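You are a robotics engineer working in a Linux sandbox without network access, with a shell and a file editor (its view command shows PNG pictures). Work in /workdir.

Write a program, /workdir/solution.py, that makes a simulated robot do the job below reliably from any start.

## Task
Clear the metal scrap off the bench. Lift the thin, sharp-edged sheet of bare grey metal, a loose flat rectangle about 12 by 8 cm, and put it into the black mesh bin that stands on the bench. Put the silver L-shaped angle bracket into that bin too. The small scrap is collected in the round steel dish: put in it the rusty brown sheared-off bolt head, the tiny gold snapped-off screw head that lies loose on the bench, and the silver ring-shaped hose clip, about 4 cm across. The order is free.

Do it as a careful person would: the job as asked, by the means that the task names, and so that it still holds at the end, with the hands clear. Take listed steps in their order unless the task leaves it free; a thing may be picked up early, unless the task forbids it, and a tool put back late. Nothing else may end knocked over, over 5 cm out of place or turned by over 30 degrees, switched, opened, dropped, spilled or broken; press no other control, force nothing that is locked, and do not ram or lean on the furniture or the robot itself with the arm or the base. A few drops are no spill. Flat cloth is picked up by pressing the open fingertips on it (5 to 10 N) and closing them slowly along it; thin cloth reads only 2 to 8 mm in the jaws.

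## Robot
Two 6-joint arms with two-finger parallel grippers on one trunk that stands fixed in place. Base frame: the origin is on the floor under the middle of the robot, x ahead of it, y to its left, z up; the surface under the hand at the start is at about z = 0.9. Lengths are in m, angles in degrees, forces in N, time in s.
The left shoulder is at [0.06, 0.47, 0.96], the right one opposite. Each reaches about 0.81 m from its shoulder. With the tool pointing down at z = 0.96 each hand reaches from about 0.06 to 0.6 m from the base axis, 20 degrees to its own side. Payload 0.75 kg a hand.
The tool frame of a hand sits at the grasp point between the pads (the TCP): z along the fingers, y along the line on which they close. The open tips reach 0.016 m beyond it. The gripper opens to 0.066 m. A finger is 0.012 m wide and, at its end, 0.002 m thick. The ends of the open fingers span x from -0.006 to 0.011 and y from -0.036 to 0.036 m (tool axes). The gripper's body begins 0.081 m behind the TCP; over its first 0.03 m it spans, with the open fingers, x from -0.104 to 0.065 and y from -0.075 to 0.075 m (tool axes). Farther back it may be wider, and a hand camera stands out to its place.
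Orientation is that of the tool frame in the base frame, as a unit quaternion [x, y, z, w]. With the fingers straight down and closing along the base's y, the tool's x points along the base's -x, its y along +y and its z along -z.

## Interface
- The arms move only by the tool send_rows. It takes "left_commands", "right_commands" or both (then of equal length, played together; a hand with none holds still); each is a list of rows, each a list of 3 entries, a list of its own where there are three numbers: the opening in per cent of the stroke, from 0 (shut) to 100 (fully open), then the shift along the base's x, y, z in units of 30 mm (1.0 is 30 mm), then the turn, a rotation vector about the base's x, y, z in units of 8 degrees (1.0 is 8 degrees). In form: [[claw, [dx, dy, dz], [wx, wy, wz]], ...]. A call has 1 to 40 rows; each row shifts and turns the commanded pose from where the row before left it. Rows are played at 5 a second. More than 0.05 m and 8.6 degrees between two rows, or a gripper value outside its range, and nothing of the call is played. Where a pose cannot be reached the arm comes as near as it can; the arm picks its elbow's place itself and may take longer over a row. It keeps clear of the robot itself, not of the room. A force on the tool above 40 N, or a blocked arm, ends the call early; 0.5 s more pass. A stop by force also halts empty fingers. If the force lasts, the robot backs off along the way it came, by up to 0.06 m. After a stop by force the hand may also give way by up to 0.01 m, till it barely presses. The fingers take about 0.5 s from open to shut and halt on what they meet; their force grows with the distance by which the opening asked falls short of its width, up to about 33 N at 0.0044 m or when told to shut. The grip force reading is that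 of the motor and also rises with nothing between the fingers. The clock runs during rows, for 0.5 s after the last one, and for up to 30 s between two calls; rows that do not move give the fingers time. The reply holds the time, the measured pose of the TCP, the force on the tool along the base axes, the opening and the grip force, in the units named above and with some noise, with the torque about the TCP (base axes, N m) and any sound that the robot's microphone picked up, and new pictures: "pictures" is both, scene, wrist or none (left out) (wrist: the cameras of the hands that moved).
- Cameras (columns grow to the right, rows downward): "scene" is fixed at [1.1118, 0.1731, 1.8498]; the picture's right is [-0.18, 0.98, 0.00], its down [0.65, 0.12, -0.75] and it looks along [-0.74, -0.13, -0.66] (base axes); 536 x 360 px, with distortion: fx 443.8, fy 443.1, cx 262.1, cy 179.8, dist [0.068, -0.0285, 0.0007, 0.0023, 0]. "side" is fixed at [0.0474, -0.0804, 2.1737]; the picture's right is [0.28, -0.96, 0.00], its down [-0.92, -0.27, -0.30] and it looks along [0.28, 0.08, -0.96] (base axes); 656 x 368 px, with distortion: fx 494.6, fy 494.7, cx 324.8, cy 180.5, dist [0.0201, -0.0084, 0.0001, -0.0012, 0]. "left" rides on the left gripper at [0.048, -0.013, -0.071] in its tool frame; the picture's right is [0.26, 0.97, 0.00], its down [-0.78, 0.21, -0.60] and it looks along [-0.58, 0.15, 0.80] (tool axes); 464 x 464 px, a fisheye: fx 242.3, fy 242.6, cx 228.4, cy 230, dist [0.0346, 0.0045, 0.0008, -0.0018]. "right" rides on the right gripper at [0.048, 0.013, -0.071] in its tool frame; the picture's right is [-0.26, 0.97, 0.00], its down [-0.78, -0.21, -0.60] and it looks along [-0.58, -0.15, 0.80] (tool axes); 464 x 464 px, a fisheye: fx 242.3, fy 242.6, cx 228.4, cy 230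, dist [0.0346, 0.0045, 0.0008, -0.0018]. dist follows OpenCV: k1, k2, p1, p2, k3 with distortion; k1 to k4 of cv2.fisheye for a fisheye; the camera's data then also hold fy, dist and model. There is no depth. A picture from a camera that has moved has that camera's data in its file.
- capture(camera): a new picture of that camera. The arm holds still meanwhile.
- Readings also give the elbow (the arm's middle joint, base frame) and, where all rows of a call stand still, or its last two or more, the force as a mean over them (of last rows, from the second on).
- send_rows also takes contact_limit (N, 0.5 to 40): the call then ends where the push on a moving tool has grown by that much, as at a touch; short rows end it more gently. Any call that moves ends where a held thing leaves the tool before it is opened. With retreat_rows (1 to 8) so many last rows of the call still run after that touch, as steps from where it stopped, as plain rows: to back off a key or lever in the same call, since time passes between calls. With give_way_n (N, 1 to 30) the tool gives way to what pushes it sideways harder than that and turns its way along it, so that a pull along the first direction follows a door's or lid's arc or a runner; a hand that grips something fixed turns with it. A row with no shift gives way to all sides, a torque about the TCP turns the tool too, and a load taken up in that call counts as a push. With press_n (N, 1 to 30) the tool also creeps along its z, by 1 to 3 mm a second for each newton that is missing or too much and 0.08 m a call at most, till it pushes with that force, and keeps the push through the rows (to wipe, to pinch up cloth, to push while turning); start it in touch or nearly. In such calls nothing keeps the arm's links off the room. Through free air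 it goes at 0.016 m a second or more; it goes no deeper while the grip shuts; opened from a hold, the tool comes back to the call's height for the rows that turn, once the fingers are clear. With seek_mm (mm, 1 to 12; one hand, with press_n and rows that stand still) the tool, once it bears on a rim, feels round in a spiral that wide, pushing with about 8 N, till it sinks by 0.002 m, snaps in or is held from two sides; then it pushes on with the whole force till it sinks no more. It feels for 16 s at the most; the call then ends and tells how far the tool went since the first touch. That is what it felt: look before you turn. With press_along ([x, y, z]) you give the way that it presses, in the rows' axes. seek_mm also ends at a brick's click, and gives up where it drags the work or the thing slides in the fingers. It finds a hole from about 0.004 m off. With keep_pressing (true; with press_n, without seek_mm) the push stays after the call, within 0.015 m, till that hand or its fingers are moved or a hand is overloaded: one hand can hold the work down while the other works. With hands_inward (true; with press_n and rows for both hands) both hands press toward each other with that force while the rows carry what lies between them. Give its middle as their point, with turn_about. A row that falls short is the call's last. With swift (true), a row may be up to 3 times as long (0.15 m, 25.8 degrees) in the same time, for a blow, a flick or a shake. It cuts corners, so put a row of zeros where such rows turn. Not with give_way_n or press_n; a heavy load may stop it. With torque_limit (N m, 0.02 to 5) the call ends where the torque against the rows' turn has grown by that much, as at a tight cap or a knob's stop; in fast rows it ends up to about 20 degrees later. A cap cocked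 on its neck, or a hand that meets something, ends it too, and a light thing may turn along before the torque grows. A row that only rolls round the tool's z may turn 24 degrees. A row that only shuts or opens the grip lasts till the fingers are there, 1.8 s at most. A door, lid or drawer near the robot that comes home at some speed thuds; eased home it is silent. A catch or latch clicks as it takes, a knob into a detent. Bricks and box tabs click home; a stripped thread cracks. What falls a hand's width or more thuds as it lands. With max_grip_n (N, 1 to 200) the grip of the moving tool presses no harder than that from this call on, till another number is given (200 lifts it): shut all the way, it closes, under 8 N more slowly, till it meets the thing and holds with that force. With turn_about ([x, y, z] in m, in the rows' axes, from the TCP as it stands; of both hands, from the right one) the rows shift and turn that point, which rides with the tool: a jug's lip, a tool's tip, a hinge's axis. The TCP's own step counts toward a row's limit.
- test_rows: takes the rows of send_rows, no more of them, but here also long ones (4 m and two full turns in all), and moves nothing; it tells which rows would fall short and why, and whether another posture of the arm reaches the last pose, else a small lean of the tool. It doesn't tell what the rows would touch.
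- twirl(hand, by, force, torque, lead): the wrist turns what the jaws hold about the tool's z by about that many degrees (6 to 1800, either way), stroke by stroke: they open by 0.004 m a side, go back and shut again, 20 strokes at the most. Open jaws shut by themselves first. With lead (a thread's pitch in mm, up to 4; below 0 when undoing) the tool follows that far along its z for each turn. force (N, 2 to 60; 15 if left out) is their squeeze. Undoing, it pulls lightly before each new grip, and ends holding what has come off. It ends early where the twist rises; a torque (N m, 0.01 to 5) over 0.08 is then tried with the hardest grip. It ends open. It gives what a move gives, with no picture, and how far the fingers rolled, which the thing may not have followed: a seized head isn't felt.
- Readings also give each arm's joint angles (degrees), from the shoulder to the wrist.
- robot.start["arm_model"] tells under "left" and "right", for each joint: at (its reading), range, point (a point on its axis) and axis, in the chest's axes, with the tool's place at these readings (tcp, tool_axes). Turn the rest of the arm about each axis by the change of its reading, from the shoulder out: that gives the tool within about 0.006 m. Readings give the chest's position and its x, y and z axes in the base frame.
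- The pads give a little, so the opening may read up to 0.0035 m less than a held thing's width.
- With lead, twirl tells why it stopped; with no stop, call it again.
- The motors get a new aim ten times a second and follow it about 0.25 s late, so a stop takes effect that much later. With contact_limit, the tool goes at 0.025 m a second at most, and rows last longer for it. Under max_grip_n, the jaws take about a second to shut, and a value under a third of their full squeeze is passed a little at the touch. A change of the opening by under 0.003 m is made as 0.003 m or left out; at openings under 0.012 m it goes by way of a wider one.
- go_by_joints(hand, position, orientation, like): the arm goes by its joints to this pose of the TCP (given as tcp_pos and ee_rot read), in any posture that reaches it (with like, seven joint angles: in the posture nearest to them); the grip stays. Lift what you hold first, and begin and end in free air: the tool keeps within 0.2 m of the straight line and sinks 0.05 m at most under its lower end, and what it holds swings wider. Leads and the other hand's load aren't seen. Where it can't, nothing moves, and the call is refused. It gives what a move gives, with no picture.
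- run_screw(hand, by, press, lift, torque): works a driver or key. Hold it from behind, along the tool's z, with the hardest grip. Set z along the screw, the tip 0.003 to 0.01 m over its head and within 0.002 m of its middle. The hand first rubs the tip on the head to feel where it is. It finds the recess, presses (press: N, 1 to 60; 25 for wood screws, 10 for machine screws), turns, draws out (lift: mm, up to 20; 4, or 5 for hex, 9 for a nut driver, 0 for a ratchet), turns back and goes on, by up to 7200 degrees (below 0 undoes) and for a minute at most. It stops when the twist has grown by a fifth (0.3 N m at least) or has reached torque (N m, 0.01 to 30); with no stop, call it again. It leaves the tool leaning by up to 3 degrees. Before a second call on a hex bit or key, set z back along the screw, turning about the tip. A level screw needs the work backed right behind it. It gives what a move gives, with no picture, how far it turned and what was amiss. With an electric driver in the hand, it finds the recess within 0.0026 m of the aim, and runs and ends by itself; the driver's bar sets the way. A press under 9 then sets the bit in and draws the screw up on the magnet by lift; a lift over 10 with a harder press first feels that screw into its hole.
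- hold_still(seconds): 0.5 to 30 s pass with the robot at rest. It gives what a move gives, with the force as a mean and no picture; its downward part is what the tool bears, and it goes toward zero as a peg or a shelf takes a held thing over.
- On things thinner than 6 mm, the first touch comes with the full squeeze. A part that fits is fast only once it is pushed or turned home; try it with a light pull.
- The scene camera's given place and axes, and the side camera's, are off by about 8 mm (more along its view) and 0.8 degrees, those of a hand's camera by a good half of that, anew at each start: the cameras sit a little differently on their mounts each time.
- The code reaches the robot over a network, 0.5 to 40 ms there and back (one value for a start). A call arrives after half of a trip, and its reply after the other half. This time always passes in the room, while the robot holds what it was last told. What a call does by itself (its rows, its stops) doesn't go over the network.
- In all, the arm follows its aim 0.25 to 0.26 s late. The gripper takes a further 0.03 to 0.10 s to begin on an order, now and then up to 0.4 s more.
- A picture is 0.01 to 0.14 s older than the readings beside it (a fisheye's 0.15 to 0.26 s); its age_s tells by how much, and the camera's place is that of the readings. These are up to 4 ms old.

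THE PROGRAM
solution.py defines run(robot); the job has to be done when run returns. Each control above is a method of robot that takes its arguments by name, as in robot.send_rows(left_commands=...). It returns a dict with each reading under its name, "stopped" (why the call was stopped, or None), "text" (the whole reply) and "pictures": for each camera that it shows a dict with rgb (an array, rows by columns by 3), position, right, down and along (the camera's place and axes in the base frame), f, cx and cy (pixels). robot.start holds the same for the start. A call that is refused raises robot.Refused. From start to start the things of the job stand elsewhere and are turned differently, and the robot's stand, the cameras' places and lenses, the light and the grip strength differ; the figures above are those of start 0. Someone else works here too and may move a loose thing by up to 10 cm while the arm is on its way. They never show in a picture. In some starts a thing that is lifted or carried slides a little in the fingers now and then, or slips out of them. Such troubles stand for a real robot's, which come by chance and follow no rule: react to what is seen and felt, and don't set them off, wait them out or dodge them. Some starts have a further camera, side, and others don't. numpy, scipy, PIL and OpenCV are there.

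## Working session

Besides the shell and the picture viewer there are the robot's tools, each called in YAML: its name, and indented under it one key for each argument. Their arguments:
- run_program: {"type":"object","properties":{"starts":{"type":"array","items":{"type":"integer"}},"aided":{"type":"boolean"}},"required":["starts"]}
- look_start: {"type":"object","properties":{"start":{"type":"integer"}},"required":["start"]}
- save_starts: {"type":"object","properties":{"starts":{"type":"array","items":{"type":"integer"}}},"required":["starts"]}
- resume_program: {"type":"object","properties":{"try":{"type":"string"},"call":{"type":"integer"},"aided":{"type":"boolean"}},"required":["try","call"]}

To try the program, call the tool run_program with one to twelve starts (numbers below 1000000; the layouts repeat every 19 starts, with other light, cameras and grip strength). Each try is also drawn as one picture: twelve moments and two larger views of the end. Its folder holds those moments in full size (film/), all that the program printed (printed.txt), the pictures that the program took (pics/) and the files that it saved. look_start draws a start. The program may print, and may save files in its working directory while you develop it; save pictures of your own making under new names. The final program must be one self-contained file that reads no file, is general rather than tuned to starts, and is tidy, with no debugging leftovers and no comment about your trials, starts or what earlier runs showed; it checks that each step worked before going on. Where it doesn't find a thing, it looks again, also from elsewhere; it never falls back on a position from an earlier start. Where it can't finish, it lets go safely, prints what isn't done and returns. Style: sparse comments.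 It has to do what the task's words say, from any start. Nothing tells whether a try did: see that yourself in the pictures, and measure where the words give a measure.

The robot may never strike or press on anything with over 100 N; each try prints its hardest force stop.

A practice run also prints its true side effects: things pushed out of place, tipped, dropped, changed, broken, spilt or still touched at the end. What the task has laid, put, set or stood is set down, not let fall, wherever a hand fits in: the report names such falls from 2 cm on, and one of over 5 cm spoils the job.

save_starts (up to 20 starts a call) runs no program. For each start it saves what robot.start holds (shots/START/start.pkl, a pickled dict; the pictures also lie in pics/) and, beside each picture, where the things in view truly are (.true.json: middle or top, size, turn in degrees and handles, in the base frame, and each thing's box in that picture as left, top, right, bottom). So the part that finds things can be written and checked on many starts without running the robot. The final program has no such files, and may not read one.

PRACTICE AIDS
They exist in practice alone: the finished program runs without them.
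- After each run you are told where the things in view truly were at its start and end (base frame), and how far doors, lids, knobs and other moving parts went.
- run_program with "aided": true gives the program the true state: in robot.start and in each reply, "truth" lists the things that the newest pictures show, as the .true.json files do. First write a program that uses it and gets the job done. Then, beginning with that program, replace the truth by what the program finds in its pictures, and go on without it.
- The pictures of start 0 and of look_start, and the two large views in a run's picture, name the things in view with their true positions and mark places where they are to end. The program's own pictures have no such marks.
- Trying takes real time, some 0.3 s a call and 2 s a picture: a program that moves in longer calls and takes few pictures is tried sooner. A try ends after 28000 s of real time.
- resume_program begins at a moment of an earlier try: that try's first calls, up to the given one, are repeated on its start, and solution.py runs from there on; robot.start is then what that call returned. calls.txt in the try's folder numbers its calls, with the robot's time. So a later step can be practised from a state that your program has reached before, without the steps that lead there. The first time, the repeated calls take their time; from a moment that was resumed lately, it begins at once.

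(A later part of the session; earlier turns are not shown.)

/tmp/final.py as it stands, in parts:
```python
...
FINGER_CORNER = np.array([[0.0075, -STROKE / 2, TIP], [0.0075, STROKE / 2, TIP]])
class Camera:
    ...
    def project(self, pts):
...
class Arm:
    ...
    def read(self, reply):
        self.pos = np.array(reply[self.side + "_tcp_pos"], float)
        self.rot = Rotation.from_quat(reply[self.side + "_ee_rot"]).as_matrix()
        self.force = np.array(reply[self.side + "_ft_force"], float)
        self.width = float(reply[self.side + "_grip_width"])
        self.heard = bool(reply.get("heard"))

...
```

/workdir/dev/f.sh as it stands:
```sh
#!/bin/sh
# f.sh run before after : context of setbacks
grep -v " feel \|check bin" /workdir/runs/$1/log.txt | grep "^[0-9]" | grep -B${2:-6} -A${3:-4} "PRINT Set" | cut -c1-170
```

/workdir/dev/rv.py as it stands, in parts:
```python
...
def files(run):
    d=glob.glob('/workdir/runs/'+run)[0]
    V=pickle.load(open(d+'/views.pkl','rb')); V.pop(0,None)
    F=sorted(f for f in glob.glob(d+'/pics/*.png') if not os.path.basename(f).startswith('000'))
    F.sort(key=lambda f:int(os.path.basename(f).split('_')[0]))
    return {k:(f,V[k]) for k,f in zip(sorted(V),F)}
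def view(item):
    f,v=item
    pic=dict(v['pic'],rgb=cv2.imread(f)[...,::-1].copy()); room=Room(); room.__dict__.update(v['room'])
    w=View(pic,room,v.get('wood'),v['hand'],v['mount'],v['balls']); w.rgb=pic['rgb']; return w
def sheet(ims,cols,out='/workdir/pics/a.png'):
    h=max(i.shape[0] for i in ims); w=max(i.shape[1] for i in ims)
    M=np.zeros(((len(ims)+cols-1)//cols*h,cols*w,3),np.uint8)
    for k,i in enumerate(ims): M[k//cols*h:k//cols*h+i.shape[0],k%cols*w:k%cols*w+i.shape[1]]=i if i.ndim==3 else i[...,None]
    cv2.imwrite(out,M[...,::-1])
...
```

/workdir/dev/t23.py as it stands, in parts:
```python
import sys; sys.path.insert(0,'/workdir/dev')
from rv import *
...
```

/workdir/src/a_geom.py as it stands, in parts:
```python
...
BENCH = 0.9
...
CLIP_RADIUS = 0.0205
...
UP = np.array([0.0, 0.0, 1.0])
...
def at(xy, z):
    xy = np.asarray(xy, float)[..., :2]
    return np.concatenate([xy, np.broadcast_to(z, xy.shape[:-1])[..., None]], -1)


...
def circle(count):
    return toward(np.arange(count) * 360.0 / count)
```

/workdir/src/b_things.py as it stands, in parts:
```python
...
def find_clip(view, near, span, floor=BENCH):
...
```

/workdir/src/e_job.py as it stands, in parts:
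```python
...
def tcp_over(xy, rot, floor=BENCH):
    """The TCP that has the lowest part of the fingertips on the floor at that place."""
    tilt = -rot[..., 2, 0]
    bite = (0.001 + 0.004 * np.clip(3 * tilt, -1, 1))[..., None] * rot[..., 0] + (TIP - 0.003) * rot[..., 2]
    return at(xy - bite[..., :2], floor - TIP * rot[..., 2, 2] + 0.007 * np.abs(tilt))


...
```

run_program:
  starts: [304,305,306,307,308,309,310,311,312,313,314,315]

```text
start 304: the program ran to its end; ended at 419 s after 314 calls; force stops 0; side effects: none; picture: runs/020_start304/film.png
truly, at the start (base frame, m): box cover plate middle [0.38, -0.42, 0.901], turned -90.0 degrees; waste paper basket middle [0.517, -0.136, 1.045], turned 179.0 degrees; angle bracket middle [0.465, -0.41, 0.925], turned -13.0 degrees; sheared bolt head middle [0.343, 0.09, 0.905], turned -147.0 degrees; steel parts dish middle [0.484, 0.115, 0.921], turned 11.0 degrees; snapped screw head middle [0.26, -0.064, 0.904], turned 51.0 degrees; hose clip middle [0.283, 0.036, 0.906], turned 137.0 degrees
truly, at the end (base frame, m): box cover plate middle [0.516, -0.107, 0.905], turned -116.0 degrees; waste paper basket middle [0.517, -0.134, 1.045], turned 180.0 degrees; angle bracket middle [0.575, -0.152, 0.929], turned 72.0 degrees; sheared bolt head middle [0.456, 0.129, 0.919], turned -145.0 degrees; steel parts dish middle [0.484, 0.115, 0.921], turned 12.0 degrees; snapped screw head middle [0.459, 0.087, 0.918], turned -173.0 degrees; hose clip middle [0.508, 0.114, 0.92], turned 82.0 degrees
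truly, parts that move: purple case lid turns from 0 (shut) to 191 (open) degrees: 190.6 at the start, 190.6 to 190.6 on the way, 190.6 at the end; clear bit cover turns from 0 (shut) to 200 (open) degrees: 200 at the start, 200 to 200 on the way, 200 at the end
All the scrap is cleared.

start 305: the program ran to its end; ended at 453 s after 352 calls; force stops 0; side effects: none; picture: runs/020_start305/film.png
truly, at the start (base frame, m): box cover plate middle [0.38, -0.32, 0.901], turned -90.0 degrees; waste paper basket middle [0.553, -0.115, 1.045], turned 180.0 degrees; angle bracket middle [0.466, -0.317, 0.925], turned -75.0 degrees; sheared bolt head middle [0.296, 0.21, 0.905], turned 175.0 degrees; steel parts dish middle [0.458, 0.262, 0.921], turned -76.0 degrees; snapped screw head middle [0.317, 0.11, 0.904], turned 31.0 degrees; hose clip middle [0.27, 0.011, 0.906], turned 1.0 degrees
truly, at the end (base frame, m): box cover plate middle [0.564, -0.143, 0.905], turned 138.0 degrees; waste paper basket middle [0.553, -0.116, 1.045], turned 180.0 degrees; angle bracket middle [0.497, -0.085, 0.906], turned -134.0 degrees; sheared bolt head middle [0.432, 0.28, 0.919], turned 174.0 degrees; steel parts dish middle [0.458, 0.261, 0.921], turned -76.0 degrees; snapped screw head middle [0.431, 0.239, 0.918], turned 30.0 degrees; hose clip middle [0.486, 0.254, 0.92], turned 78.0 degrees
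truly, parts that move: clear bit cover turns from 0 (shut) to 200 (open) degrees: 200 at the start, 200 to 200 on the way, 200 at the end; gauge spindle turns from 0 (shut) to 122 (open) degrees: 0 at the start, 0 to 0 on the way, 0 at the end; red peak hand turns from 0 (shut) to 124 (open) degrees: 0 at the start, 0 to 0 on the way, 0 at the end; purple case lid turns from 0 (shut) to 191 (open) degrees: 190.6 at the start, 190.6 to 190.6 on the way, 190.6 at the end
Setback: the clip is no longer under the hand.
All the scrap is cleared.

start 306: the program ran to its end; ended at 389 s after 307 calls; force stops 0; side effects: none; picture: runs/020_start306/film.png
truly, at the start (base frame, m): box cover plate middle [0.38, -0.32, 0.901], turned -90.0 degrees; waste paper basket middle [0.53, -0.1, 1.045], turned -90.0 degrees; angle bracket middle [0.498, -0.466, 0.925], turned 122.0 degrees; sheared bolt head middle [0.334, 0.2, 0.905], turned -80.0 degrees; steel parts dish middle [0.487, 0.232, 0.921], turned 95.0 degrees; snapped screw head middle [0.322, -0.012, 0.904], turned -75.0 degrees; hose clip middle [0.309, 0.101, 0.906], turned 27.0 degrees
truly, at the end (base frame, m): box cover plate middle [0.494, -0.113, 0.907], turned 103.0 degrees; waste paper basket middle [0.53, -0.1, 1.045], turned -90.0 degrees; angle bracket middle [0.543, -0.125, 0.929], turned 141.0 degrees; sheared bolt head middle [0.458, 0.25, 0.919], turned -65.0 degrees; steel parts dish middle [0.485, 0.232, 0.921], turned 95.0 degrees; snapped screw head middle [0.459, 0.208, 0.918], turned 27.0 degrees; hose clip middle [0.506, 0.222, 0.92], turned 37.0 degrees
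truly, parts that move: purple case lid turns from 0 (shut) to 191 (open) degrees: 190.6 at the start, 190.6 to 190.6 on the way, 190.6 at the end; gauge spindle turns from 0 (shut) to 122 (open) degrees: 0 at the start, 0 to 0 on the way, 0 at the end; clear bit cover turns from 0 (shut) to 200 (open) degrees: 200 at the start, 200 to 200 on the way, 200 at the end; red peak hand turns from 0 (shut) to 124 (open) degrees: 0 at the start, 0 to 0 on the way, 0 at the end
All the scrap is cleared.

start 307: the program ran to its end; ended at 592 s after 416 calls; force stops 0; side effects: none; picture: runs/020_start307/film.png
truly, at the start (base frame, m): box cover plate middle [0.38, -0.12, 0.901], turned -90.0 degrees; waste paper basket middle [0.508, 0.127, 1.045], turned -174.0 degrees; angle bracket middle [0.461, -0.289, 0.925], turned 157.0 degrees; sheared bolt head middle [0.363, 0.452, 0.905], turned -68.0 degrees; steel parts dish middle [0.502, 0.377, 0.921], turned -70.0 degrees; snapped screw head middle [0.29, 0.095, 0.904], turned -149.0 degrees; hose clip middle [0.272, 0.211, 0.906], turned -147.0 degrees; ten millimetre washer middle [0.57, -0.615, 0.901], turned -65.0 degrees; ten millimetre nut middle [0.6, -0.565, 0.904], turned -90.0 degrees
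truly, at the end (base frame, m): box cover plate middle [0.518, 0.157, 0.905], turned 45.0 degrees; waste paper basket middle [0.51, 0.128, 1.045], turned -174.0 degrees; angle bracket middle [0.455, 0.091, 0.929], turned -121.0 degrees; sheared bolt head middle [0.477, 0.4, 0.919], turned -75.0 degrees; steel parts dish middle [0.499, 0.376, 0.921], turned -73.0 degrees; hose clip middle [0.521, 0.387, 0.92], turned 154.0 degrees; ten millimetre washer middle [0.57, -0.615, 0.901], turned -65.0 degrees; ten millimetre nut middle [0.6, -0.565, 0.904], turned -90.0 degrees
truly, parts that move: clear bit cover turns from 0 (shut) to 200 (open) degrees: 200 at the start, 200 to 200 on the way, 200 at the end; gauge spindle turns from 0 (shut) to 122 (open) degrees: 0 at the start, 0 to 0 on the way, 0 at the end; red peak hand turns from 0 (shut) to 124 (open) degrees: 0 at the start, 0 to 0 on the way, 0 at the end; purple case lid turns from 0 (shut) to 191 (open) degrees: 190.6 at the start, 190.6 to 190.6 on the way, 190.6 at the end
Setback: the clip is no longer under the hand.
Setback: the clip is not where it was seen.
All the scrap is cleared.

start 308: the program ran to its end; ended at 388 s after 311 calls; force stops 0; side effects: none; picture: runs/020_start308/film.png
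truly, at the start (base frame, m): box cover plate middle [0.43, -0.37, 0.901], turned -90.0 degrees; waste paper basket middle [0.556, -0.174, 1.045], turned 3.0 degrees; angle bracket middle [0.513, -0.444, 0.925], turned 41.0 degrees; sheared bolt head middle [0.449, 0.072, 0.905], turned -77.0 degrees; steel parts dish middle [0.549, 0.228, 0.921], turned 11.0 degrees; snapped screw head middle [0.333, 0.007, 0.904], turned -24.0 degrees; hose clip middle [0.367, 0.071, 0.906], turned 179.0 degrees
truly, at the end (base frame, m): box cover plate middle [0.547, -0.203, 0.905], turned -146.0 degrees; waste paper basket middle [0.556, -0.176, 1.045], turned 2.0 degrees; angle bracket middle [0.534, -0.105, 0.929], turned 104.0 degrees; sheared bolt head middle [0.522, 0.249, 0.919], turned -82.0 degrees; steel parts dish middle [0.549, 0.228, 0.921], turned 12.0 degrees; snapped screw head middle [0.522, 0.21, 0.918], turned -15.0 degrees; hose clip middle [0.561, 0.235, 0.92], turned -151.0 degrees
truly, parts that move: purple case lid turns from 0 (shut) to 191 (open) degrees: 190.6 at the start, 190.6 to 190.6 on the way, 190.6 at the end; clear bit cover turns from 0 (shut) to 200 (open) degrees: 200 at the start, 200 to 200 on the way, 200 at the end; gauge spindle turns from 0 (shut) to 122 (open) degrees: 0 at the start, 0 to 0 on the way, 0 at the end; red peak hand turns from 0 (shut) to 124 (open) degrees: 0 at the start, 0 to 0 on the way, 0 at the end
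All the scrap is cleared.

start 309: the program ran to its end; ended at 452 s after 351 calls; force stops 0; side effects: none; picture: runs/020_start309/film.png
truly, at the start (base frame, m): box cover plate middle [0.43, -0.37, 0.901], turned -90.0 degrees; waste paper basket middle [0.568, -0.16, 1.045], turned -89.0 degrees; angle bracket middle [0.533, -0.491, 0.925], turned 1.0 degrees; sheared bolt head middle [0.404, 0.293, 0.905], turned -124.0 degrees; steel parts dish middle [0.521, 0.209, 0.921], turned -174.0 degrees; snapped screw head middle [0.353, -0.026, 0.904], turned 13.0 degrees; hose clip middle [0.342, 0.093, 0.906], turned 15.0 degrees
truly, at the end (base frame, m): box cover plate middle [0.564, -0.142, 0.907], turned -83.0 degrees; waste paper basket middle [0.57, -0.158, 1.045], turned -89.0 degrees; angle bracket middle [0.528, -0.107, 0.929], turned -78.0 degrees; sheared bolt head middle [0.497, 0.232, 0.919], turned -123.0 degrees; steel parts dish middle [0.522, 0.209, 0.921], turned -174.0 degrees; snapped screw head middle [0.493, 0.189, 0.918], turned -38.0 degrees; hose clip middle [0.548, 0.2, 0.92], turned 23.0 degrees
truly, parts that move: purple case lid turns from 0 (shut) to 191 (open) degrees: 190.6 at the start, 190.6 to 190.6 on the way, 190.6 at the end; clear bit cover turns from 0 (shut) to 200 (open) degrees: 200 at the start, 200 to 200 on the way, 200 at the end; gauge spindle turns from 0 (shut) to 122 (open) degrees: 0 at the start, 0 to 0 on the way, 0 at the end; red peak hand turns from 0 (shut) to 124 (open) degrees: 0 at the start, 0 to 0 on the way, 0 at the end
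Setback: the screw is no longer under the hand.
Setback: the screw is not where it was seen.
All the scrap is cleared.

start 310: the program ran to its end; ended at 459 s after 365 calls; force stops 0; side effects: none; picture: runs/020_start310/film.png
truly, at the start (base frame, m): box cover plate middle [0.38, -0.32, 0.901], turned -90.0 degrees; waste paper basket middle [0.53, -0.1, 1.045], turned -90.0 degrees; angle bracket middle [0.451, -0.339, 0.925], turned -162.0 degrees; sheared bolt head middle [0.382, 0.31, 0.905], turned 115.0 degrees; steel parts dish middle [0.499, 0.243, 0.921], turned -166.0 degrees; snapped screw head middle [0.261, -0.039, 0.904], turned 114.0 degrees; hose clip middle [0.37, 0.224, 0.906], turned -1.0 degrees
truly, at the end (base frame, m): box cover plate middle [0.554, -0.125, 0.905], turned 142.0 degrees; waste paper basket middle [0.531, -0.102, 1.045], turned -90.0 degrees; angle bracket middle [0.498, -0.136, 0.921], turned -1.0 degrees; sheared bolt head middle [0.474, 0.266, 0.919], turned 93.0 degrees; steel parts dish middle [0.501, 0.245, 0.921], turned -168.0 degrees; snapped screw head middle [0.48, 0.224, 0.918], turned -134.0 degrees; hose clip middle [0.527, 0.239, 0.92], turned 42.0 degrees
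truly, parts that move: gauge spindle turns from 0 (shut) to 122 (open) degrees: 0 at the start, 0 to 0 on the way, 0 at the end; red peak hand turns from 0 (shut) to 124 (open) degrees: 0 at the start, 0 to 0 on the way, 0 at the end; purple case lid turns from 0 (shut) to 191 (open) degrees: 190.6 at the start, 190.6 to 190.6 on the way, 190.6 at the end; clear bit cover turns from 0 (shut) to 200 (open) degrees: 200 at the start, 200 to 200 on the way, 200 at the end
All the scrap is cleared.

start 311: the program ran to its end; ended at 390 s after 315 calls; force stops 0; side effects: none; picture: runs/020_start311/film.png
truly, at the start (base frame, m): box cover plate middle [0.38, -0.12, 0.901], turned -90.0 degrees; waste paper basket middle [0.539, 0.08, 1.045], turned 86.0 degrees; angle bracket middle [0.478, -0.267, 0.925], turned 53.0 degrees; sheared bolt head middle [0.328, 0.363, 0.905], turned -74.0 degrees; steel parts dish middle [0.486, 0.419, 0.921], turned 78.0 degrees; snapped screw head middle [0.257, 0.205, 0.904], turned 16.0 degrees; hose clip middle [0.341, 0.175, 0.906], turned -48.0 degrees; ten millimetre washer middle [0.57, -0.615, 0.901], turned -65.0 degrees; ten millimetre nut middle [0.6, -0.565, 0.904], turned -90.0 degrees
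truly, at the end (base frame, m): box cover plate middle [0.525, 0.063, 0.905], turned -68.0 degrees; waste paper basket middle [0.539, 0.078, 1.045], turned 86.0 degrees; angle bracket middle [0.449, 0.046, 0.921], turned 153.0 degrees; sheared bolt head middle [0.458, 0.434, 0.919], turned -65.0 degrees; steel parts dish middle [0.485, 0.419, 0.921], turned 79.0 degrees; hose clip middle [0.511, 0.407, 0.92], turned 65.0 degrees; ten millimetre washer middle [0.57, -0.615, 0.901], turned -65.0 degrees; ten millimetre nut middle [0.6, -0.565, 0.904], turned -90.0 degrees
truly, parts that move: clear bit cover turns from 0 (shut) to 200 (open) degrees: 200 at the start, 200 to 200 on the way, 200 at the end; purple case lid turns from 0 (shut) to 191 (open) degrees: 190.6 at the start, 190.6 to 190.6 on the way, 190.6 at the end; gauge spindle turns from 0 (shut) to 122 (open) degrees: 0 at the start, 0 to 0 on the way, 0 at the end; red peak hand turns from 0 (shut) to 124 (open) degrees: 0 at the start, 0 to 0 on the way, 0 at the end
All the scrap is cleared.

start 312: the program ran to its end; ended at 446 s after 338 calls; force stops 0; side effects: none; picture: runs/020_start312/film.png
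truly, at the start (base frame, m): box cover plate middle [0.38, -0.32, 0.901], turned -90.0 degrees; waste paper basket middle [0.521, -0.111, 1.045], turned -98.0 degrees; angle bracket middle [0.397, -0.435, 0.925], turned -80.0 degrees; sheared bolt head middle [0.326, 0.24, 0.905], turned -19.0 degrees; steel parts dish middle [0.451, 0.299, 0.921], turned -33.0 degrees; snapped screw head middle [0.323, -0.097, 0.904], turned 148.0 degrees; hose clip middle [0.296, -0.002, 0.906], turned -12.0 degrees
truly, at the end (base frame, m): box cover plate middle [0.501, -0.082, 0.905], turned -121.0 degrees; waste paper basket middle [0.521, -0.108, 1.045], turned -98.0 degrees; angle bracket middle [0.567, -0.143, 0.906], turned -133.0 degrees; sheared bolt head middle [0.426, 0.322, 0.919], turned -24.0 degrees; steel parts dish middle [0.449, 0.299, 0.921], turned -33.0 degrees; snapped screw head middle [0.424, 0.28, 0.918], turned -82.0 degrees; hose clip middle [0.469, 0.304, 0.92], turned -97.0 degrees
truly, parts that move: purple case lid turns from 0 (shut) to 191 (open) degrees: 190.6 at the start, 190.6 to 190.6 on the way, 190.6 at the end; gauge spindle turns from 0 (shut) to 122 (open) degrees: 0 at the start, 0 to 0 on the way, 0 at the end; red peak hand turns from 0 (shut) to 124 (open) degrees: 0 at the start, 0 to 0 on the way, 0 at the end; clear bit cover turns from 0 (shut) to 200 (open) degrees: 200 at the start, 200 to 200 on the way, 200 at the end
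Setback: the clip is no longer under the hand.
All the scrap is cleared.

start 313: the program ran to its end; ended at 664 s after 526 calls; force stops 0; side effects: none; picture: runs/020_start313/film.png
truly, at the start (base frame, m): box cover plate middle [0.38, -0.42, 0.901], turned -90.0 degrees; waste paper basket middle [0.532, -0.16, 1.045], turned 82.0 degrees; angle bracket middle [0.406, -0.555, 0.925], turned 7.0 degrees; sheared bolt head middle [0.289, 0.234, 0.905], turned 71.0 degrees; steel parts dish middle [0.475, 0.134, 0.921], turned 87.0 degrees; snapped screw head middle [0.29, -0.191, 0.904], turned -30.0 degrees; hose clip middle [0.342, 0.077, 0.906], turned 50.0 degrees
truly, at the end (base frame, m): box cover plate middle [0.529, -0.125, 0.94], turned -136.0 degrees; waste paper basket middle [0.534, -0.158, 1.045], turned 83.0 degrees; angle bracket middle [0.506, -0.117, 0.921], turned 108.0 degrees; sheared bolt head middle [0.447, 0.152, 0.919], turned 53.0 degrees; steel parts dish middle [0.474, 0.133, 0.921], turned 89.0 degrees; snapped screw head middle [0.445, 0.11, 0.918], turned -30.0 degrees; hose clip middle [0.505, 0.124, 0.92], turned 45.0 degrees
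truly, parts that move: purple case lid turns from 0 (shut) to 191 (open) degrees: 190.6 at the start, 190.6 to 190.6 on the way, 190.6 at the end; clear bit cover turns from 0 (shut) to 200 (open) degrees: 200 at the start, 200 to 200 on the way, 200 at the end
Setback: the jaws missed the clip.
Setback: the jaws missed the clip.
Setback: the jaws missed the bolt.
All the scrap is cleared.

start 314: the program ran to its end; ended at 407 s after 321 calls; force stops 0; side effects: none; picture: runs/020_start314/film.png
truly, at the start (base frame, m): box cover plate middle [0.38, -0.12, 0.901], turned -90.0 degrees; waste paper basket middle [0.511, 0.094, 1.045], turned 93.0 degrees; angle bracket middle [0.496, -0.237, 0.925], turned -6.0 degrees; sheared bolt head middle [0.32, 0.368, 0.905], turned -12.0 degrees; steel parts dish middle [0.492, 0.338, 0.921], turned -163.0 degrees; snapped screw head middle [0.354, 0.178, 0.904], turned 77.0 degrees; hose clip middle [0.279, 0.28, 0.906], turned 117.0 degrees; ten millimetre washer middle [0.57, -0.615, 0.901], turned -65.0 degrees; ten millimetre nut middle [0.6, -0.565, 0.904], turned -90.0 degrees
truly, at the end (base frame, m): box cover plate middle [0.494, 0.065, 0.905], turned -116.0 degrees; waste paper basket middle [0.51, 0.093, 1.045], turned 93.0 degrees; angle bracket middle [0.571, 0.12, 0.929], turned -52.0 degrees; sheared bolt head middle [0.466, 0.361, 0.919], turned -25.0 degrees; steel parts dish middle [0.49, 0.339, 0.921], turned -163.0 degrees; hose clip middle [0.511, 0.34, 0.92], turned 151.0 degrees; ten millimetre washer middle [0.57, -0.615, 0.901], turned -65.0 degrees; ten millimetre nut middle [0.6, -0.565, 0.904], turned -90.0 degrees
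truly, parts that move: clear bit cover turns from 0 (shut) to 200 (open) degrees: 200 at the start, 200 to 200 on the way, 200 at the end; purple case lid turns from 0 (shut) to 191 (open) degrees: 190.6 at the start, 190.6 to 190.6 on the way, 190.6 at the end; gauge spindle turns from 0 (shut) to 122 (open) degrees: 0 at the start, 0 to 0 on the way, 0 at the end; red peak hand turns from 0 (shut) to 124 (open) degrees: 0 at the start, 0 to 0 on the way, 0 at the end
All the scrap is cleared.

start 315: the program ran to its end; ended at 567 s after 428 calls; force stops 0; side effects: none; picture: runs/020_start315/film.png
truly, at the start (base frame, m): box cover plate middle [0.38, -0.12, 0.901], turned -90.0 degrees; waste paper basket middle [0.511, 0.131, 1.045], turned -80.0 degrees; angle bracket middle [0.473, -0.271, 0.925], turned 48.0 degrees; sheared bolt head middle [0.304, 0.375, 0.905], turned -46.0 degrees; steel parts dish middle [0.498, 0.458, 0.921], turned 103.0 degrees; snapped screw head middle [0.34, 0.358, 0.904], turned -8.0 degrees; hose clip middle [0.271, 0.23, 0.906], turned 110.0 degrees; ten millimetre washer middle [0.57, -0.615, 0.901], turned -65.0 degrees; ten millimetre nut middle [0.6, -0.565, 0.904], turned -90.0 degrees
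truly, at the end (base frame, m): box cover plate middle [0.481, 0.113, 0.905], turned -148.0 degrees; waste paper basket middle [0.508, 0.131, 1.045], turned -80.0 degrees; angle bracket middle [0.524, 0.182, 0.921], turned -86.0 degrees; steel parts dish middle [0.496, 0.458, 0.921], turned 105.0 degrees; hose clip middle [0.508, 0.457, 0.92], turned -116.0 degrees; ten millimetre washer middle [0.57, -0.615, 0.901], turned -65.0 degrees; ten millimetre nut middle [0.6, -0.565, 0.904], turned -90.0 degrees
truly, parts that move: gauge spindle turns from 0 (shut) to 122 (open) degrees: 0 at the start, 0 to 0 on the way, 0 at the end; red peak hand turns from 0 (shut) to 124 (open) degrees: 0 at the start, 0 to 0 on the way, 0 at the end; purple case lid turns from 0 (shut) to 191 (open) degrees: 190.6 at the start, 190.6 to 190.6 on the way, 190.6 at the end; clear bit cover turns from 0 (shut) to 200 (open) degrees: 200 at the start, 200 to 200 on the way, 200 at the end
Setback: the left arm did not get there (stopped in row 6 (left hand): the held thing left the tool; the commanded pose is now the measured one).
Setback: the jaws missed the clip.
All the scrap is cleared.
```

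```bash
cd /workdir && grep -c CRASH runs/020_*/log.txt | grep -v ":0"; for s in 307 311 314 315; do grep "in dish" runs/020_start$s/log.txt; done; dev/f.sh 020_start313 7 1;echo; dev/f.sh 020_start315 7 4; python - <<'EOF'
import sys; sys.path.insert(0,'/workdir/dev')
from rv import *
import re
ims=[]
for s in (307,311,314,315):
    run=f'020_start{s}'; F=files(run)
    k=[int(l.split()[0]) for l in open(f'runs/{run}/log.txt') if 'in dish' in l][-1]
    v=view(F[k]); c=v.project(at(v.room.dish,BENCH+0.02)).astype(int)
    im=cv2.resize(cv2.getRectSubPix(v.rgb,(240,240),tuple(c.tolist())),None,fx=1.5,fy=1.5)
    cv2.putText(im,f'{s}:{k}',(3,14),0,0.5,(0,255,0),1); ims.append(im)
sheet(ims,4)
EOF
```

```text
117 in dish clip None
120 in dish clip [-0.043, -0.001], 0.52
171 in dish bolt [-0.021,  0.023], 0.81
226 in dish screw [-0.025, -0.016], 0.92
64 in dish clip None
67 in dish clip [ 0.016, -0.011], 0.5
116 in dish bolt [-0.024,  0.014], 0.79
166 in dish screw [-0.025, -0.025], 0.57
60 in dish clip None
63 in dish clip [-0.043, -0.013], 0.51
113 in dish bolt [-0.023,  0.018], 0.82
172 in dish screw [-0.023, -0.021], 0.83
137 in dish clip None
140 in dish clip None
143 in dish clip [ 0.018, -0.004], 0.67
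194 in dish bolt [-0.025,  0.015], 0.82
245 in dish screw [-0.024, -0.024], 0.69
34 miss [ 2.5  0.9 -0. ]
37 aim clip [0.3365 0.0822 0.9189] [0.3343, 0.0845], 0.69, 320
37 miss [ 2.2  0.5 -0. ]
40 aim clip [0.3352 0.0835 0.9191] [0.3342, 0.0844], 0.7, 320
40 miss [ 0.3  0.1 -0. ]
41 gentle 0.0365 [ 4.  -9.1  6.6]
41 
41 PRINT Setback: the jaws missed the clip.
45 hover clip left 3.2 [0.334 0.083 0.916] 0.0 -75.0 0
--
96 miss [ 3.3  0.9 -0. ]
99 aim clip [0.3383 0.0763 0.9188] [0.3378, 0.0801], 0.7, 315
99 miss [ 2.8  0.5 -0.1]
102 aim clip [0.3374 0.0787 0.9187] [0.3378, 0.0796], 0.71, 320
102 miss [-0.3  0.6  0. ]
103 gentle 0.038 [ 0.5 -6.4  8. ]
103 
103 PRINT Setback: the jaws missed the clip.
107 hover clip left 6.0 [0.339 0.079 0.917] 20.0 -8.0 0
--
163 steady bolt [0.2841, 0.2344], 0.79, 0, None
168 aim bolt [0.2839 0.2344 0.9606] [0.2849, 0.2348], 0.69, 0
171 aim bolt [0.2845 0.2344 0.9413] [0.2858, 0.2357], 0.66, 0
183 aim bolt [0.2871 0.2348 0.9173] None
183 miss [ 0.6  0.1 -0. ]
184 gentle 0.0 [-3.8 -2.4  4.3]
184 
184 PRINT Setback: the jaws missed the bolt.
188 hover bolt left 1.9 [0.286 0.235 0.916] 0.0 -67.0 0

28 aim clip [0.2611 0.234  0.9384] [0.2628, 0.2349], 0.71, 20
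39 aim clip [0.2644 0.2354 0.9178] [0.2634, 0.2352], 0.61, 20
39 miss [ 0.2 -0.2 -0. ]
40 gentle 0.0402 [ 3.8 -5.5  9.4]
41 grip clip 0.0399 [ 3.5 -6.1  8.3]
42 TEXT time_s: 71.7
42 
42 PRINT Setback: the left arm did not get there stopped in row 6 left hand: the held thing left the tool; the commanded pose is now the measured one.
49 search left [0.27 0.3  1.07] {'clip': [0.252, 0.237], 0.85}
49 hover clip left 5.7 [0.253 0.238 0.917] 10.0 30.0 0
52 steady clip [0.2554, 0.2357], 0.69, 20, None
54 steady clip [0.2555, 0.2355], 0.66, 20, None
59 aim clip [0.2581 0.2362 0.9659] [0.2579, 0.2372], 0.68, 20
62 aim clip [0.2584 0.2374 0.939 ] [0.2587, 0.2371], 0.66, 20
73 aim clip [0.2602 0.2374 0.9182] [0.2602, 0.2361], 0.64, 20
73 miss [-0.5 -1.1 -0.1]
74 gentle 0.0601 [ 1.  -0.2  8. ]
74 
74 PRINT Setback: the jaws missed the clip.
77 hover clip left 6.6 [0.259 0.236 0.916] 0.0 180.0 0
80 steady clip [0.252 , 0.2367], 0.77, 20, None
82 steady clip [0.252 , 0.2367], 0.77, 20, None
87 aim clip [0.2519 0.2354 0.9617] [0.2534, 0.2384], 0.73, 20
```

View /workdir/pics/a.png

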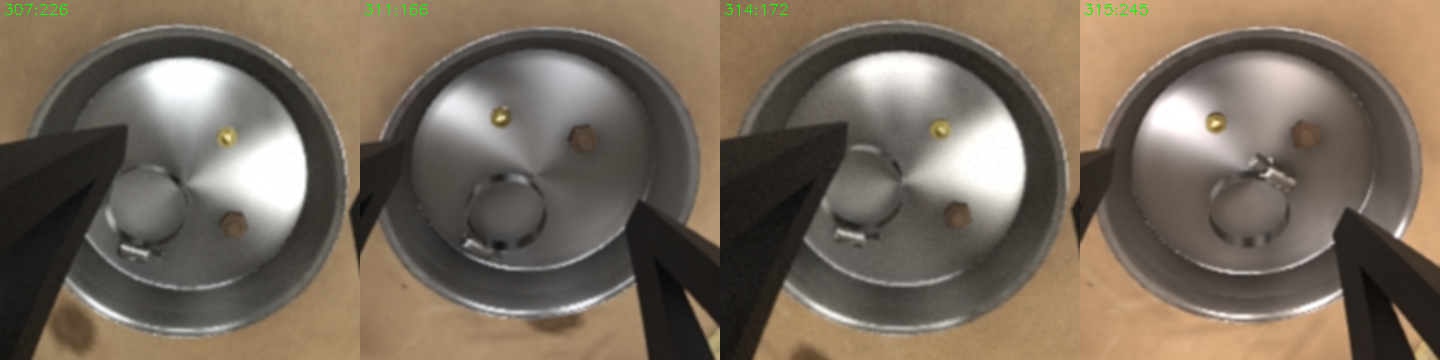

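```bash
cd /workdir && awk '$1>=12 && $1<=215' runs/020_start313/log.txt | grep -v "check bin\|^[0-9]* $" | grep -v " feel " | cut -c1-130 | head -70; awk '$1>=171 && $1<=184' runs/020_start313/log.txt; python dev/rv.py 4 1.25 140 020_start313:31,40,48,102,171,183 020_start315:39,73
```

```text
13 steady clip [0.3345, 0.0809], 0.68, 320, None
18 aim clip [0.3326 0.0793 0.9607] [0.3358, 0.0815], 0.76, 320
21 aim clip [0.3376 0.0826 0.9394] [0.3364, 0.0819], 0.7, 320
31 aim clip [0.337  0.0814 0.919 ] [0.3345, 0.0841], 0.7, 320
31 miss [ 2.7  0.6 -0. ]
34 aim clip [0.3369 0.0816 0.9189] [0.3347, 0.0844], 0.7, 320
34 miss [ 2.5  0.9 -0. ]
37 aim clip [0.3365 0.0822 0.9189] [0.3343, 0.0845], 0.69, 320
37 miss [ 2.2  0.5 -0. ]
40 aim clip [0.3352 0.0835 0.9191] [0.3342, 0.0844], 0.7, 320
40 miss [ 0.3  0.1 -0. ]
41 gentle 0.0365 [ 4.  -9.1  6.6]
41 PRINT Setback: the jaws missed the clip.
45 hover clip left 3.2 [0.334 0.083 0.916] 0.0 -75.0 0
48 steady clip [0.3363, 0.0752], 0.75, 320, None
50 steady clip [0.336 , 0.0752], 0.77, 325, None
51 hover clip left 3.8 [0.337 0.075 0.916] 0.0 -0.0 0
54 steady clip [0.3345, 0.0764], 0.7, 320, None
56 steady clip [0.3348, 0.0765], 0.73, 320, None
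57 hover clip left 3.6 [0.335 0.075 0.916] 0.0 -75.0 0
60 steady clip [0.3357, 0.0756], 0.68, 320, None
62 steady clip [0.3355, 0.0755], 0.7, 325, None
63 hover clip left 3.8 [0.337 0.076 0.916] 0.0 -0.0 0
66 steady clip [0.3347, 0.0763], 0.73, 320, None
68 steady clip [0.3347, 0.0763], 0.73, 320, None
69 hover clip left 3.6 [0.335 0.075 0.916] 0.0 -75.0 0
72 steady clip [0.3356, 0.0753], 0.71, 320, None
74 steady clip [0.3357, 0.0754], 0.72, 320, None
79 aim clip [0.3342 0.0735 0.961 ] [0.3365, 0.0756], 0.73, 325
82 aim clip [0.3367 0.0752 0.9381] [0.3377, 0.0764], 0.73, 320
93 aim clip [0.3382 0.0756 0.9188] [0.3376, 0.0801], 0.71, 320
93 miss [ 3.5  0.6 -0. ]
96 aim clip [0.3381 0.0758 0.9188] [0.3378, 0.0802], 0.7, 320
96 miss [ 3.3  0.9 -0. ]
99 aim clip [0.3383 0.0763 0.9188] [0.3378, 0.0801], 0.7, 315
99 miss [ 2.8  0.5 -0.1]
102 aim clip [0.3374 0.0787 0.9187] [0.3378, 0.0796], 0.71, 320
102 miss [-0.3  0.6  0. ]
103 gentle 0.038 [ 0.5 -6.4  8. ]
103 PRINT Setback: the jaws missed the clip.
107 hover clip left 6.0 [0.339 0.079 0.917] 20.0 -8.0 0
110 steady clip [0.3334, 0.071 ], 0.75, 320, None
112 steady clip [0.3336, 0.0709], 0.78, 320, None
117 aim clip [0.3363 0.0715 0.9631] [0.3348, 0.0717], 0.71, 320
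120 aim clip [0.3352 0.0704 0.9399] [0.3356, 0.0718], 0.68, 315
131 aim clip [0.3379 0.0714 0.9204] [0.3361, 0.0718], 0.65, 320
131 miss [0.2 0.2 0.1]
132 gentle 0.041 [-5.3  5.5  3.8]
133 grip clip 0.0405 [ 6.6 -9.6 11.1]
138 dish [0.494 0.132 0.973] [0.477, 0.132], 0.76
158 in dish clip [ 0.016, -0.004], 0.58
158 hover bolt left 0.1 [0.285 0.231 0.916] 0.0 -30.0 0
161 steady bolt [0.2843, 0.2344], 0.78, 0, None
163 steady bolt [0.2841, 0.2344], 0.79, 0, None
168 aim bolt [0.2839 0.2344 0.9606] [0.2849, 0.2348], 0.69, 0
171 aim bolt [0.2845 0.2344 0.9413] [0.2858, 0.2357], 0.66, 0
183 aim bolt [0.2871 0.2348 0.9173] None
183 miss [ 0.6  0.1 -0. ]
184 gentle 0.0 [-3.8 -2.4  4.3]
184 PRINT Setback: the jaws missed the bolt.
188 hover bolt left 1.9 [0.286 0.235 0.916] 0.0 -67.0 0
191 steady bolt [0.319 , 0.1954], 0.76, 0, None
193 steady bolt [0.3192, 0.1951], 0.76, 0, None
194 hover bolt left 1.5 [0.32  0.194 0.916] 0.0 -67.0 0
197 steady bolt [0.32  , 0.1942], 0.8, 0, None
199 steady bolt [0.3199, 0.1942], 0.8, 0, None
204 aim bolt [0.3183 0.1944 0.9631] [0.3208, 0.1948], 0.75, 0
207 aim bolt [0.3216 0.192  0.9382] [0.3213, 0.1956], 0.77, 0
171 aim bolt [0.2845 0.2344 0.9413] [0.2858, 0.2357], 0.66, 0
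171 feel 25.3 [   2.9 -941.3    6.1] [2.2 0.8 0. ]
172 feel 19.4 [   3.7 -935.4    7.1] [0.6 1.2 0. ]
173 feel 15.5 [   3.5 -931.5    7.2] [0.8 0.6 0. ]
174 feel 12.8 [   3.8 -928.8    7. ] [0.6 0.4 0. ]
175 feel 9.9 [   3.9 -925.9    7. ] [-0.3  0.3  0. ]
176 feel 6.8 [   3.8 -922.8    7.2] [-0.1  0.1  0. ]
177 feel 3.9 [   3.9 -919.9    7.4] [-0.5  0.3  0. ]
178 feel 1.3 [   4.3 -917.3    8.2] [-0.2  0.3  0. ]
179 feel 1.2 [   7.2 -917.2   16.8] [-0.4  0.4  0. ]
180 feel 1.2 [  10.2 -917.2   23.5] [-0.5  0.6  0. ]
183 aim bolt [0.2871 0.2348 0.9173] None
183 miss [ 0.6  0.1 -0. ]
184 gentle 0.0 [-3.8 -2.4  4.3]
184 
184 PRINT Setback: the jaws missed the bolt.
```

View /workdir/pics/a.png

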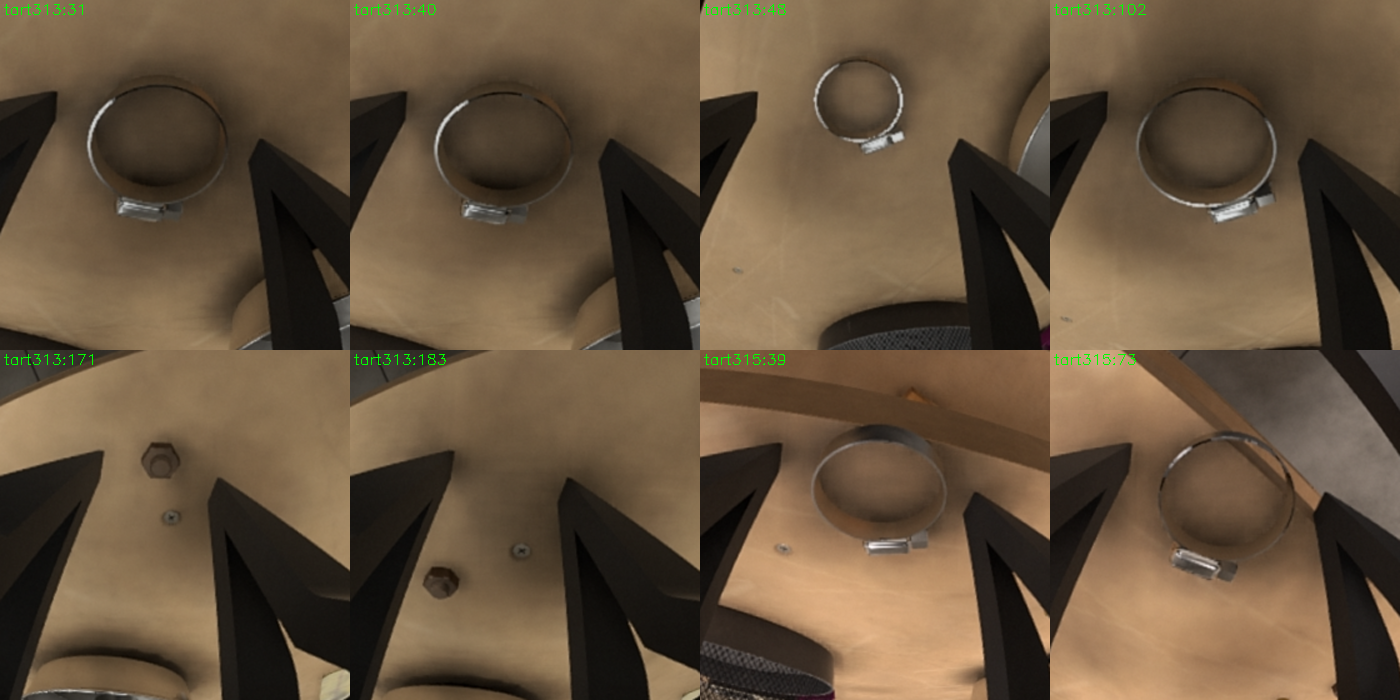

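```bash
cd /workdir && cat > dev/t24.py <<'EOF'
import sys; sys.path.insert(0,'/workdir/dev')
from rv import *
import re
ims=[]
for a in sys.argv[1:]:
  run,ks=a.split(':'); F=files(run)
  for k in map(int,ks.split(',')):
    v=view(F[k]); pos,rot,w=v.hand
    gz=tcp_over(pos[:2],rot)[2]
    if pos[2]<0.93: v.pos=v.pos-(pos[2]-gz)*UP; pos=pos-(pos[2]-gz)*UP
    f=max(find_clip(v,pos,0.04),key=lambda s:s.quality)
    print(run,k,F[k][1]['mount'].round(4),((at(f.xy,pos[2])-pos)@rot*1e3).round(1),f.quality, 'tilt',np.degrees(rot[2,:2]).round(1))
    S=3; im=cv2.resize(v.rgb,None,fx=S,fy=S,interpolation=cv2.INTER_CUBIC)
    for z,c in ((0.0,(0,0,255)),(0.012,(255,0,0))):
        for p in v.project(at(f.xy+CLIP_RADIUS*circle(36),BENCH+z)): cv2.circle(im,tuple(((p+0.5)*S).astype(int).tolist()),1,c,-1)
    for p in v.project(pos+FINGER_CORNER@rot.T): cv2.circle(im,tuple(((p+0.5)*S).astype(int).tolist()),3,(0,255,0),1)
    im=im[120*S:290*S,115*S:335*S]; cv2.putText(im,f'{run[-3:]}:{k}',(3,14),0,0.5,(0,255,0),1); ims.append(im)
sheet(ims,2)
EOF
python dev/t24.py 020_start313:31,40,102 020_start315:39
```

```text
020_start313 31 [-0.002  0.006  0.002] [ 3.7  0.5 -0. ] 0.7045730948448181 tilt [-0.1 -0.1]
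020_start313 40 [-0.002  0.006  0.002] [ 1.3  0.1 -0. ] 0.7015393972396851 tilt [-0.7 -0.1]
020_start313 102 [-0.002  0.006  0.002] [ 0.5  0.6 -0. ] 0.6966426372528076 tilt [-1.2 -0.4]
020_start315 39 [-0.002 -0.002 -0.001] [ 1.  -0.2 -0.2] 0.615988552570343 tilt [-10.5   0. ]<string>:502: RuntimeWarning: invalid value encountered in divide
```

View /workdir/pics/a.png

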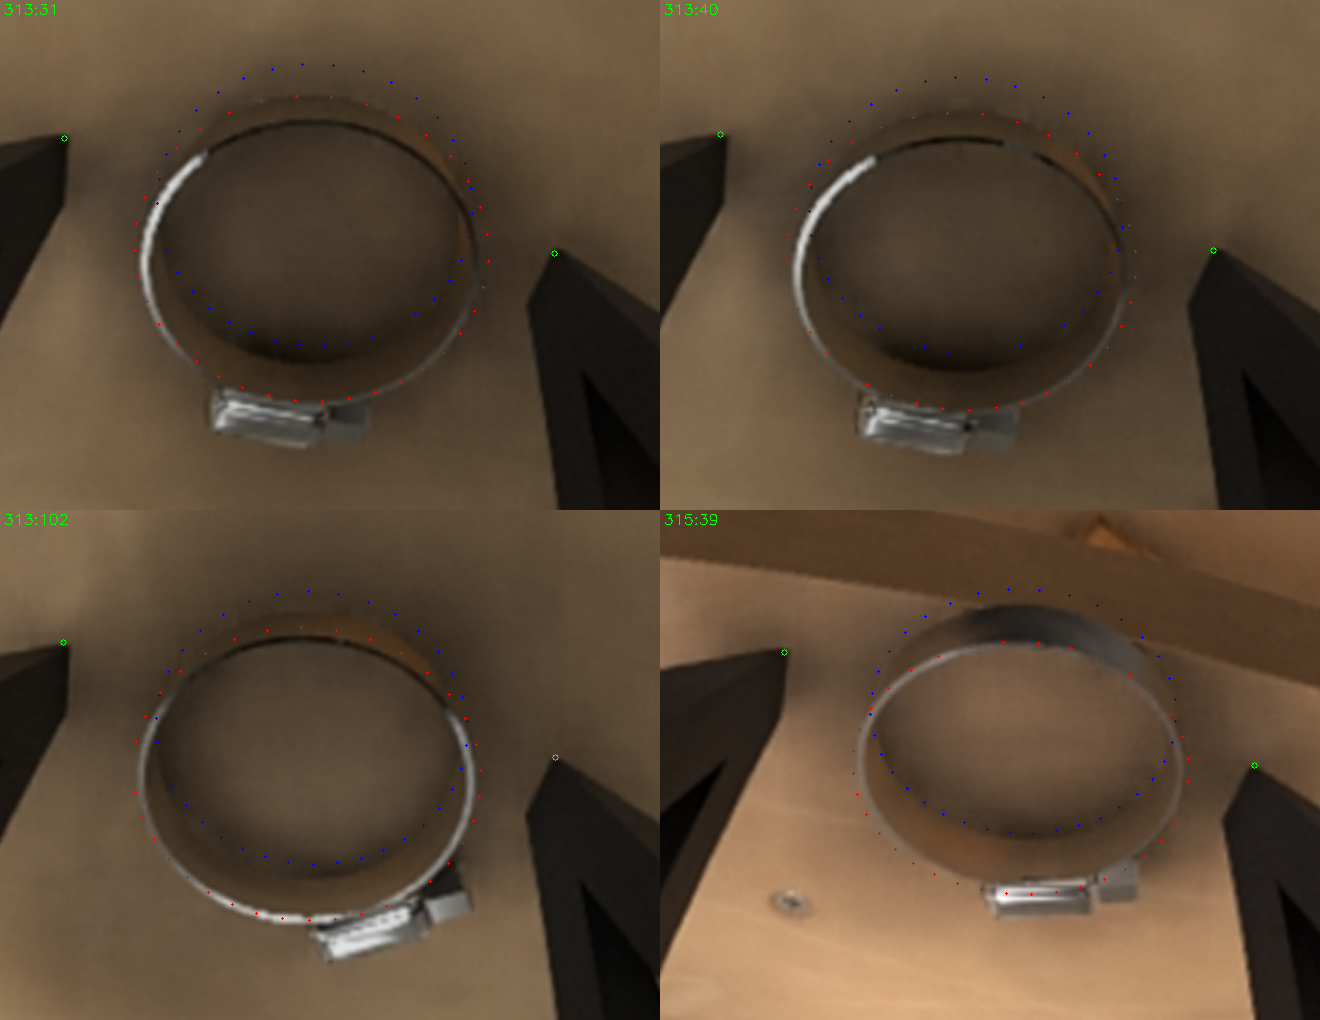

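```bash
cd /workdir && ls runs/020_start313; sed -n 36,46p runs/020_start313/calls.txt | cut -c1-400; python - <<'EOF'
import re,glob,numpy as np
rows=[]
for f in sorted(glob.glob('/workdir/runs/01[89]_*/log.txt')+glob.glob('/workdir/runs/020_*/log.txt')):
    L=open(f).read().split('\n'); ms=[]; name=None
    for l in L:
        if ' hover ' in l: ms=[]; name=l.split()[2]
        if ' miss ' in l: ms.append([float(x) for x in re.findall(r'\[([^\]]*)\]',l)[0].split()][:2])
        if ' gentle ' in l and ms:
            rows.append((name,float(l.split()[2]),ms,f.split('/')[-2])); ms=[]
for n in ('clip','bolt','screw'):
    print(n)
    for r in rows:
        if r[0]==n and len(r[2])>1: print('  ',r[1:],)
    print('  direct',sorted(r[1] for r in rows if r[0]==n and len(r[2])==1))
EOF
```

```text
calls.txt
film
film.png
log.txt
pics
printed.txt
solution.py
views.pkl
36 52.9 s hold_still
37 52.9 s capture
38 53.8 s send_rows
39 54.8 s hold_still
40 54.8 s capture
41 59.2 s send_rows
42 61.1 s send_rows
43 62.9 s send_rows
44 64.0 s send_rows
45 65.5 s send_rows
46 67.4 s send_rows
clip
   (0.0396, [[2.7, -0.6], [2.1, -0.5], [1.6, -0.7]], '018_start138')
   (0.0402, [[-2.2, 1.0], [-1.2, 0.7]], '018_start144')
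   (0.0, [[2.4, -2.6], [6.0, 1.5], [2.7, 0.8], [0.2, 0.8]], '019_start203')
   (0.0407, [[2.7, -0.3], [2.2, -0.5], [2.0, -0.4]], '020_start305')
   (0.0395, [[2.9, -0.6], [4.3, -1.1], [2.2, -0.6], [-1.5, 0.2]], '020_start306')
   (0.0396, [[4.1, -1.7], [2.7, -1.0], [1.5, -1.3]], '020_start309')
   (0.0365, [[2.7, 0.6], [2.5, 0.9], [2.2, 0.5], [0.3, 0.1]], '020_start313')
   (0.038, [[3.5, 0.6], [3.3, 0.9], [2.8, 0.5], [-0.3, 0.6]], '020_start313')
   (0.0398, [[3.1, -1.2], [3.1, -1.3], [2.1, -1.3], [1.6, -0.4]], '020_start315')
  direct [0.0389, 0.0395, 0.0396, 0.0396, 0.0396, 0.0396, 0.0397, 0.0397, 0.0397, 0.0402, 0.0402, 0.0402, 0.0403, 0.0405, 0.0406, 0.0407, 0.0408, 0.0408, 0.0409, 0.0409, 0.0409, 0.041, 0.041, 0.041, 0.041, 0.041, 0.0411, 0.0412, 0.0412, 0.0413, 0.0413, 0.0413, 0.0416, 0.0528, 0.0601]
bolt
   (0.0122, [[2.3, 0.2], [2.4, -0.2], [1.1, -0.9]], '019_start194')
  direct [0.0, 0.0122, 0.0122, 0.0122, 0.0122, 0.0122, 0.0122, 0.0122, 0.0122, 0.0122, 0.0122, 0.0122, 0.0122, 0.0122, 0.0123, 0.0123, 0.0123, 0.0123, 0.0123, 0.0123, 0.0123, 0.0123, 0.0124, 0.0124, 0.0124, 0.0124, 0.0135, 0.0136, 0.0137, 0.0138, 0.0138, 0.0139, 0.0139, 0.0139, 0.0139]
screw
   (0.0086, [[2.4, -0.6], [2.1, -0.5], [2.4, -0.5], [1.9, -0.5]], '019_start196')
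   (0.0089, [[2.4, -0.4], [2.5, -0.3], [2.2, -0.4], [2.4, -0.3]], '019_start199')
   (0.0088, [[2.8, -0.4], [3.1, -0.4], [1.9, -0.4]], '020_start313')
  direct [0.0085, 0.0085, 0.0086, 0.0086, 0.0086, 0.0086, 0.0086, 0.0086, 0.0086, 0.0086, 0.0086, 0.0087, 0.0087, 0.0087, 0.0087, 0.0088, 0.0088, 0.0088, 0.0088, 0.0088, 0.0088, 0.0088, 0.0088, 0.0088, 0.0089, 0.0089, 0.0089, 0.0089, 0.0089, 0.009, 0.009, 0.009, 0.009, 0.009, 0.009]
```

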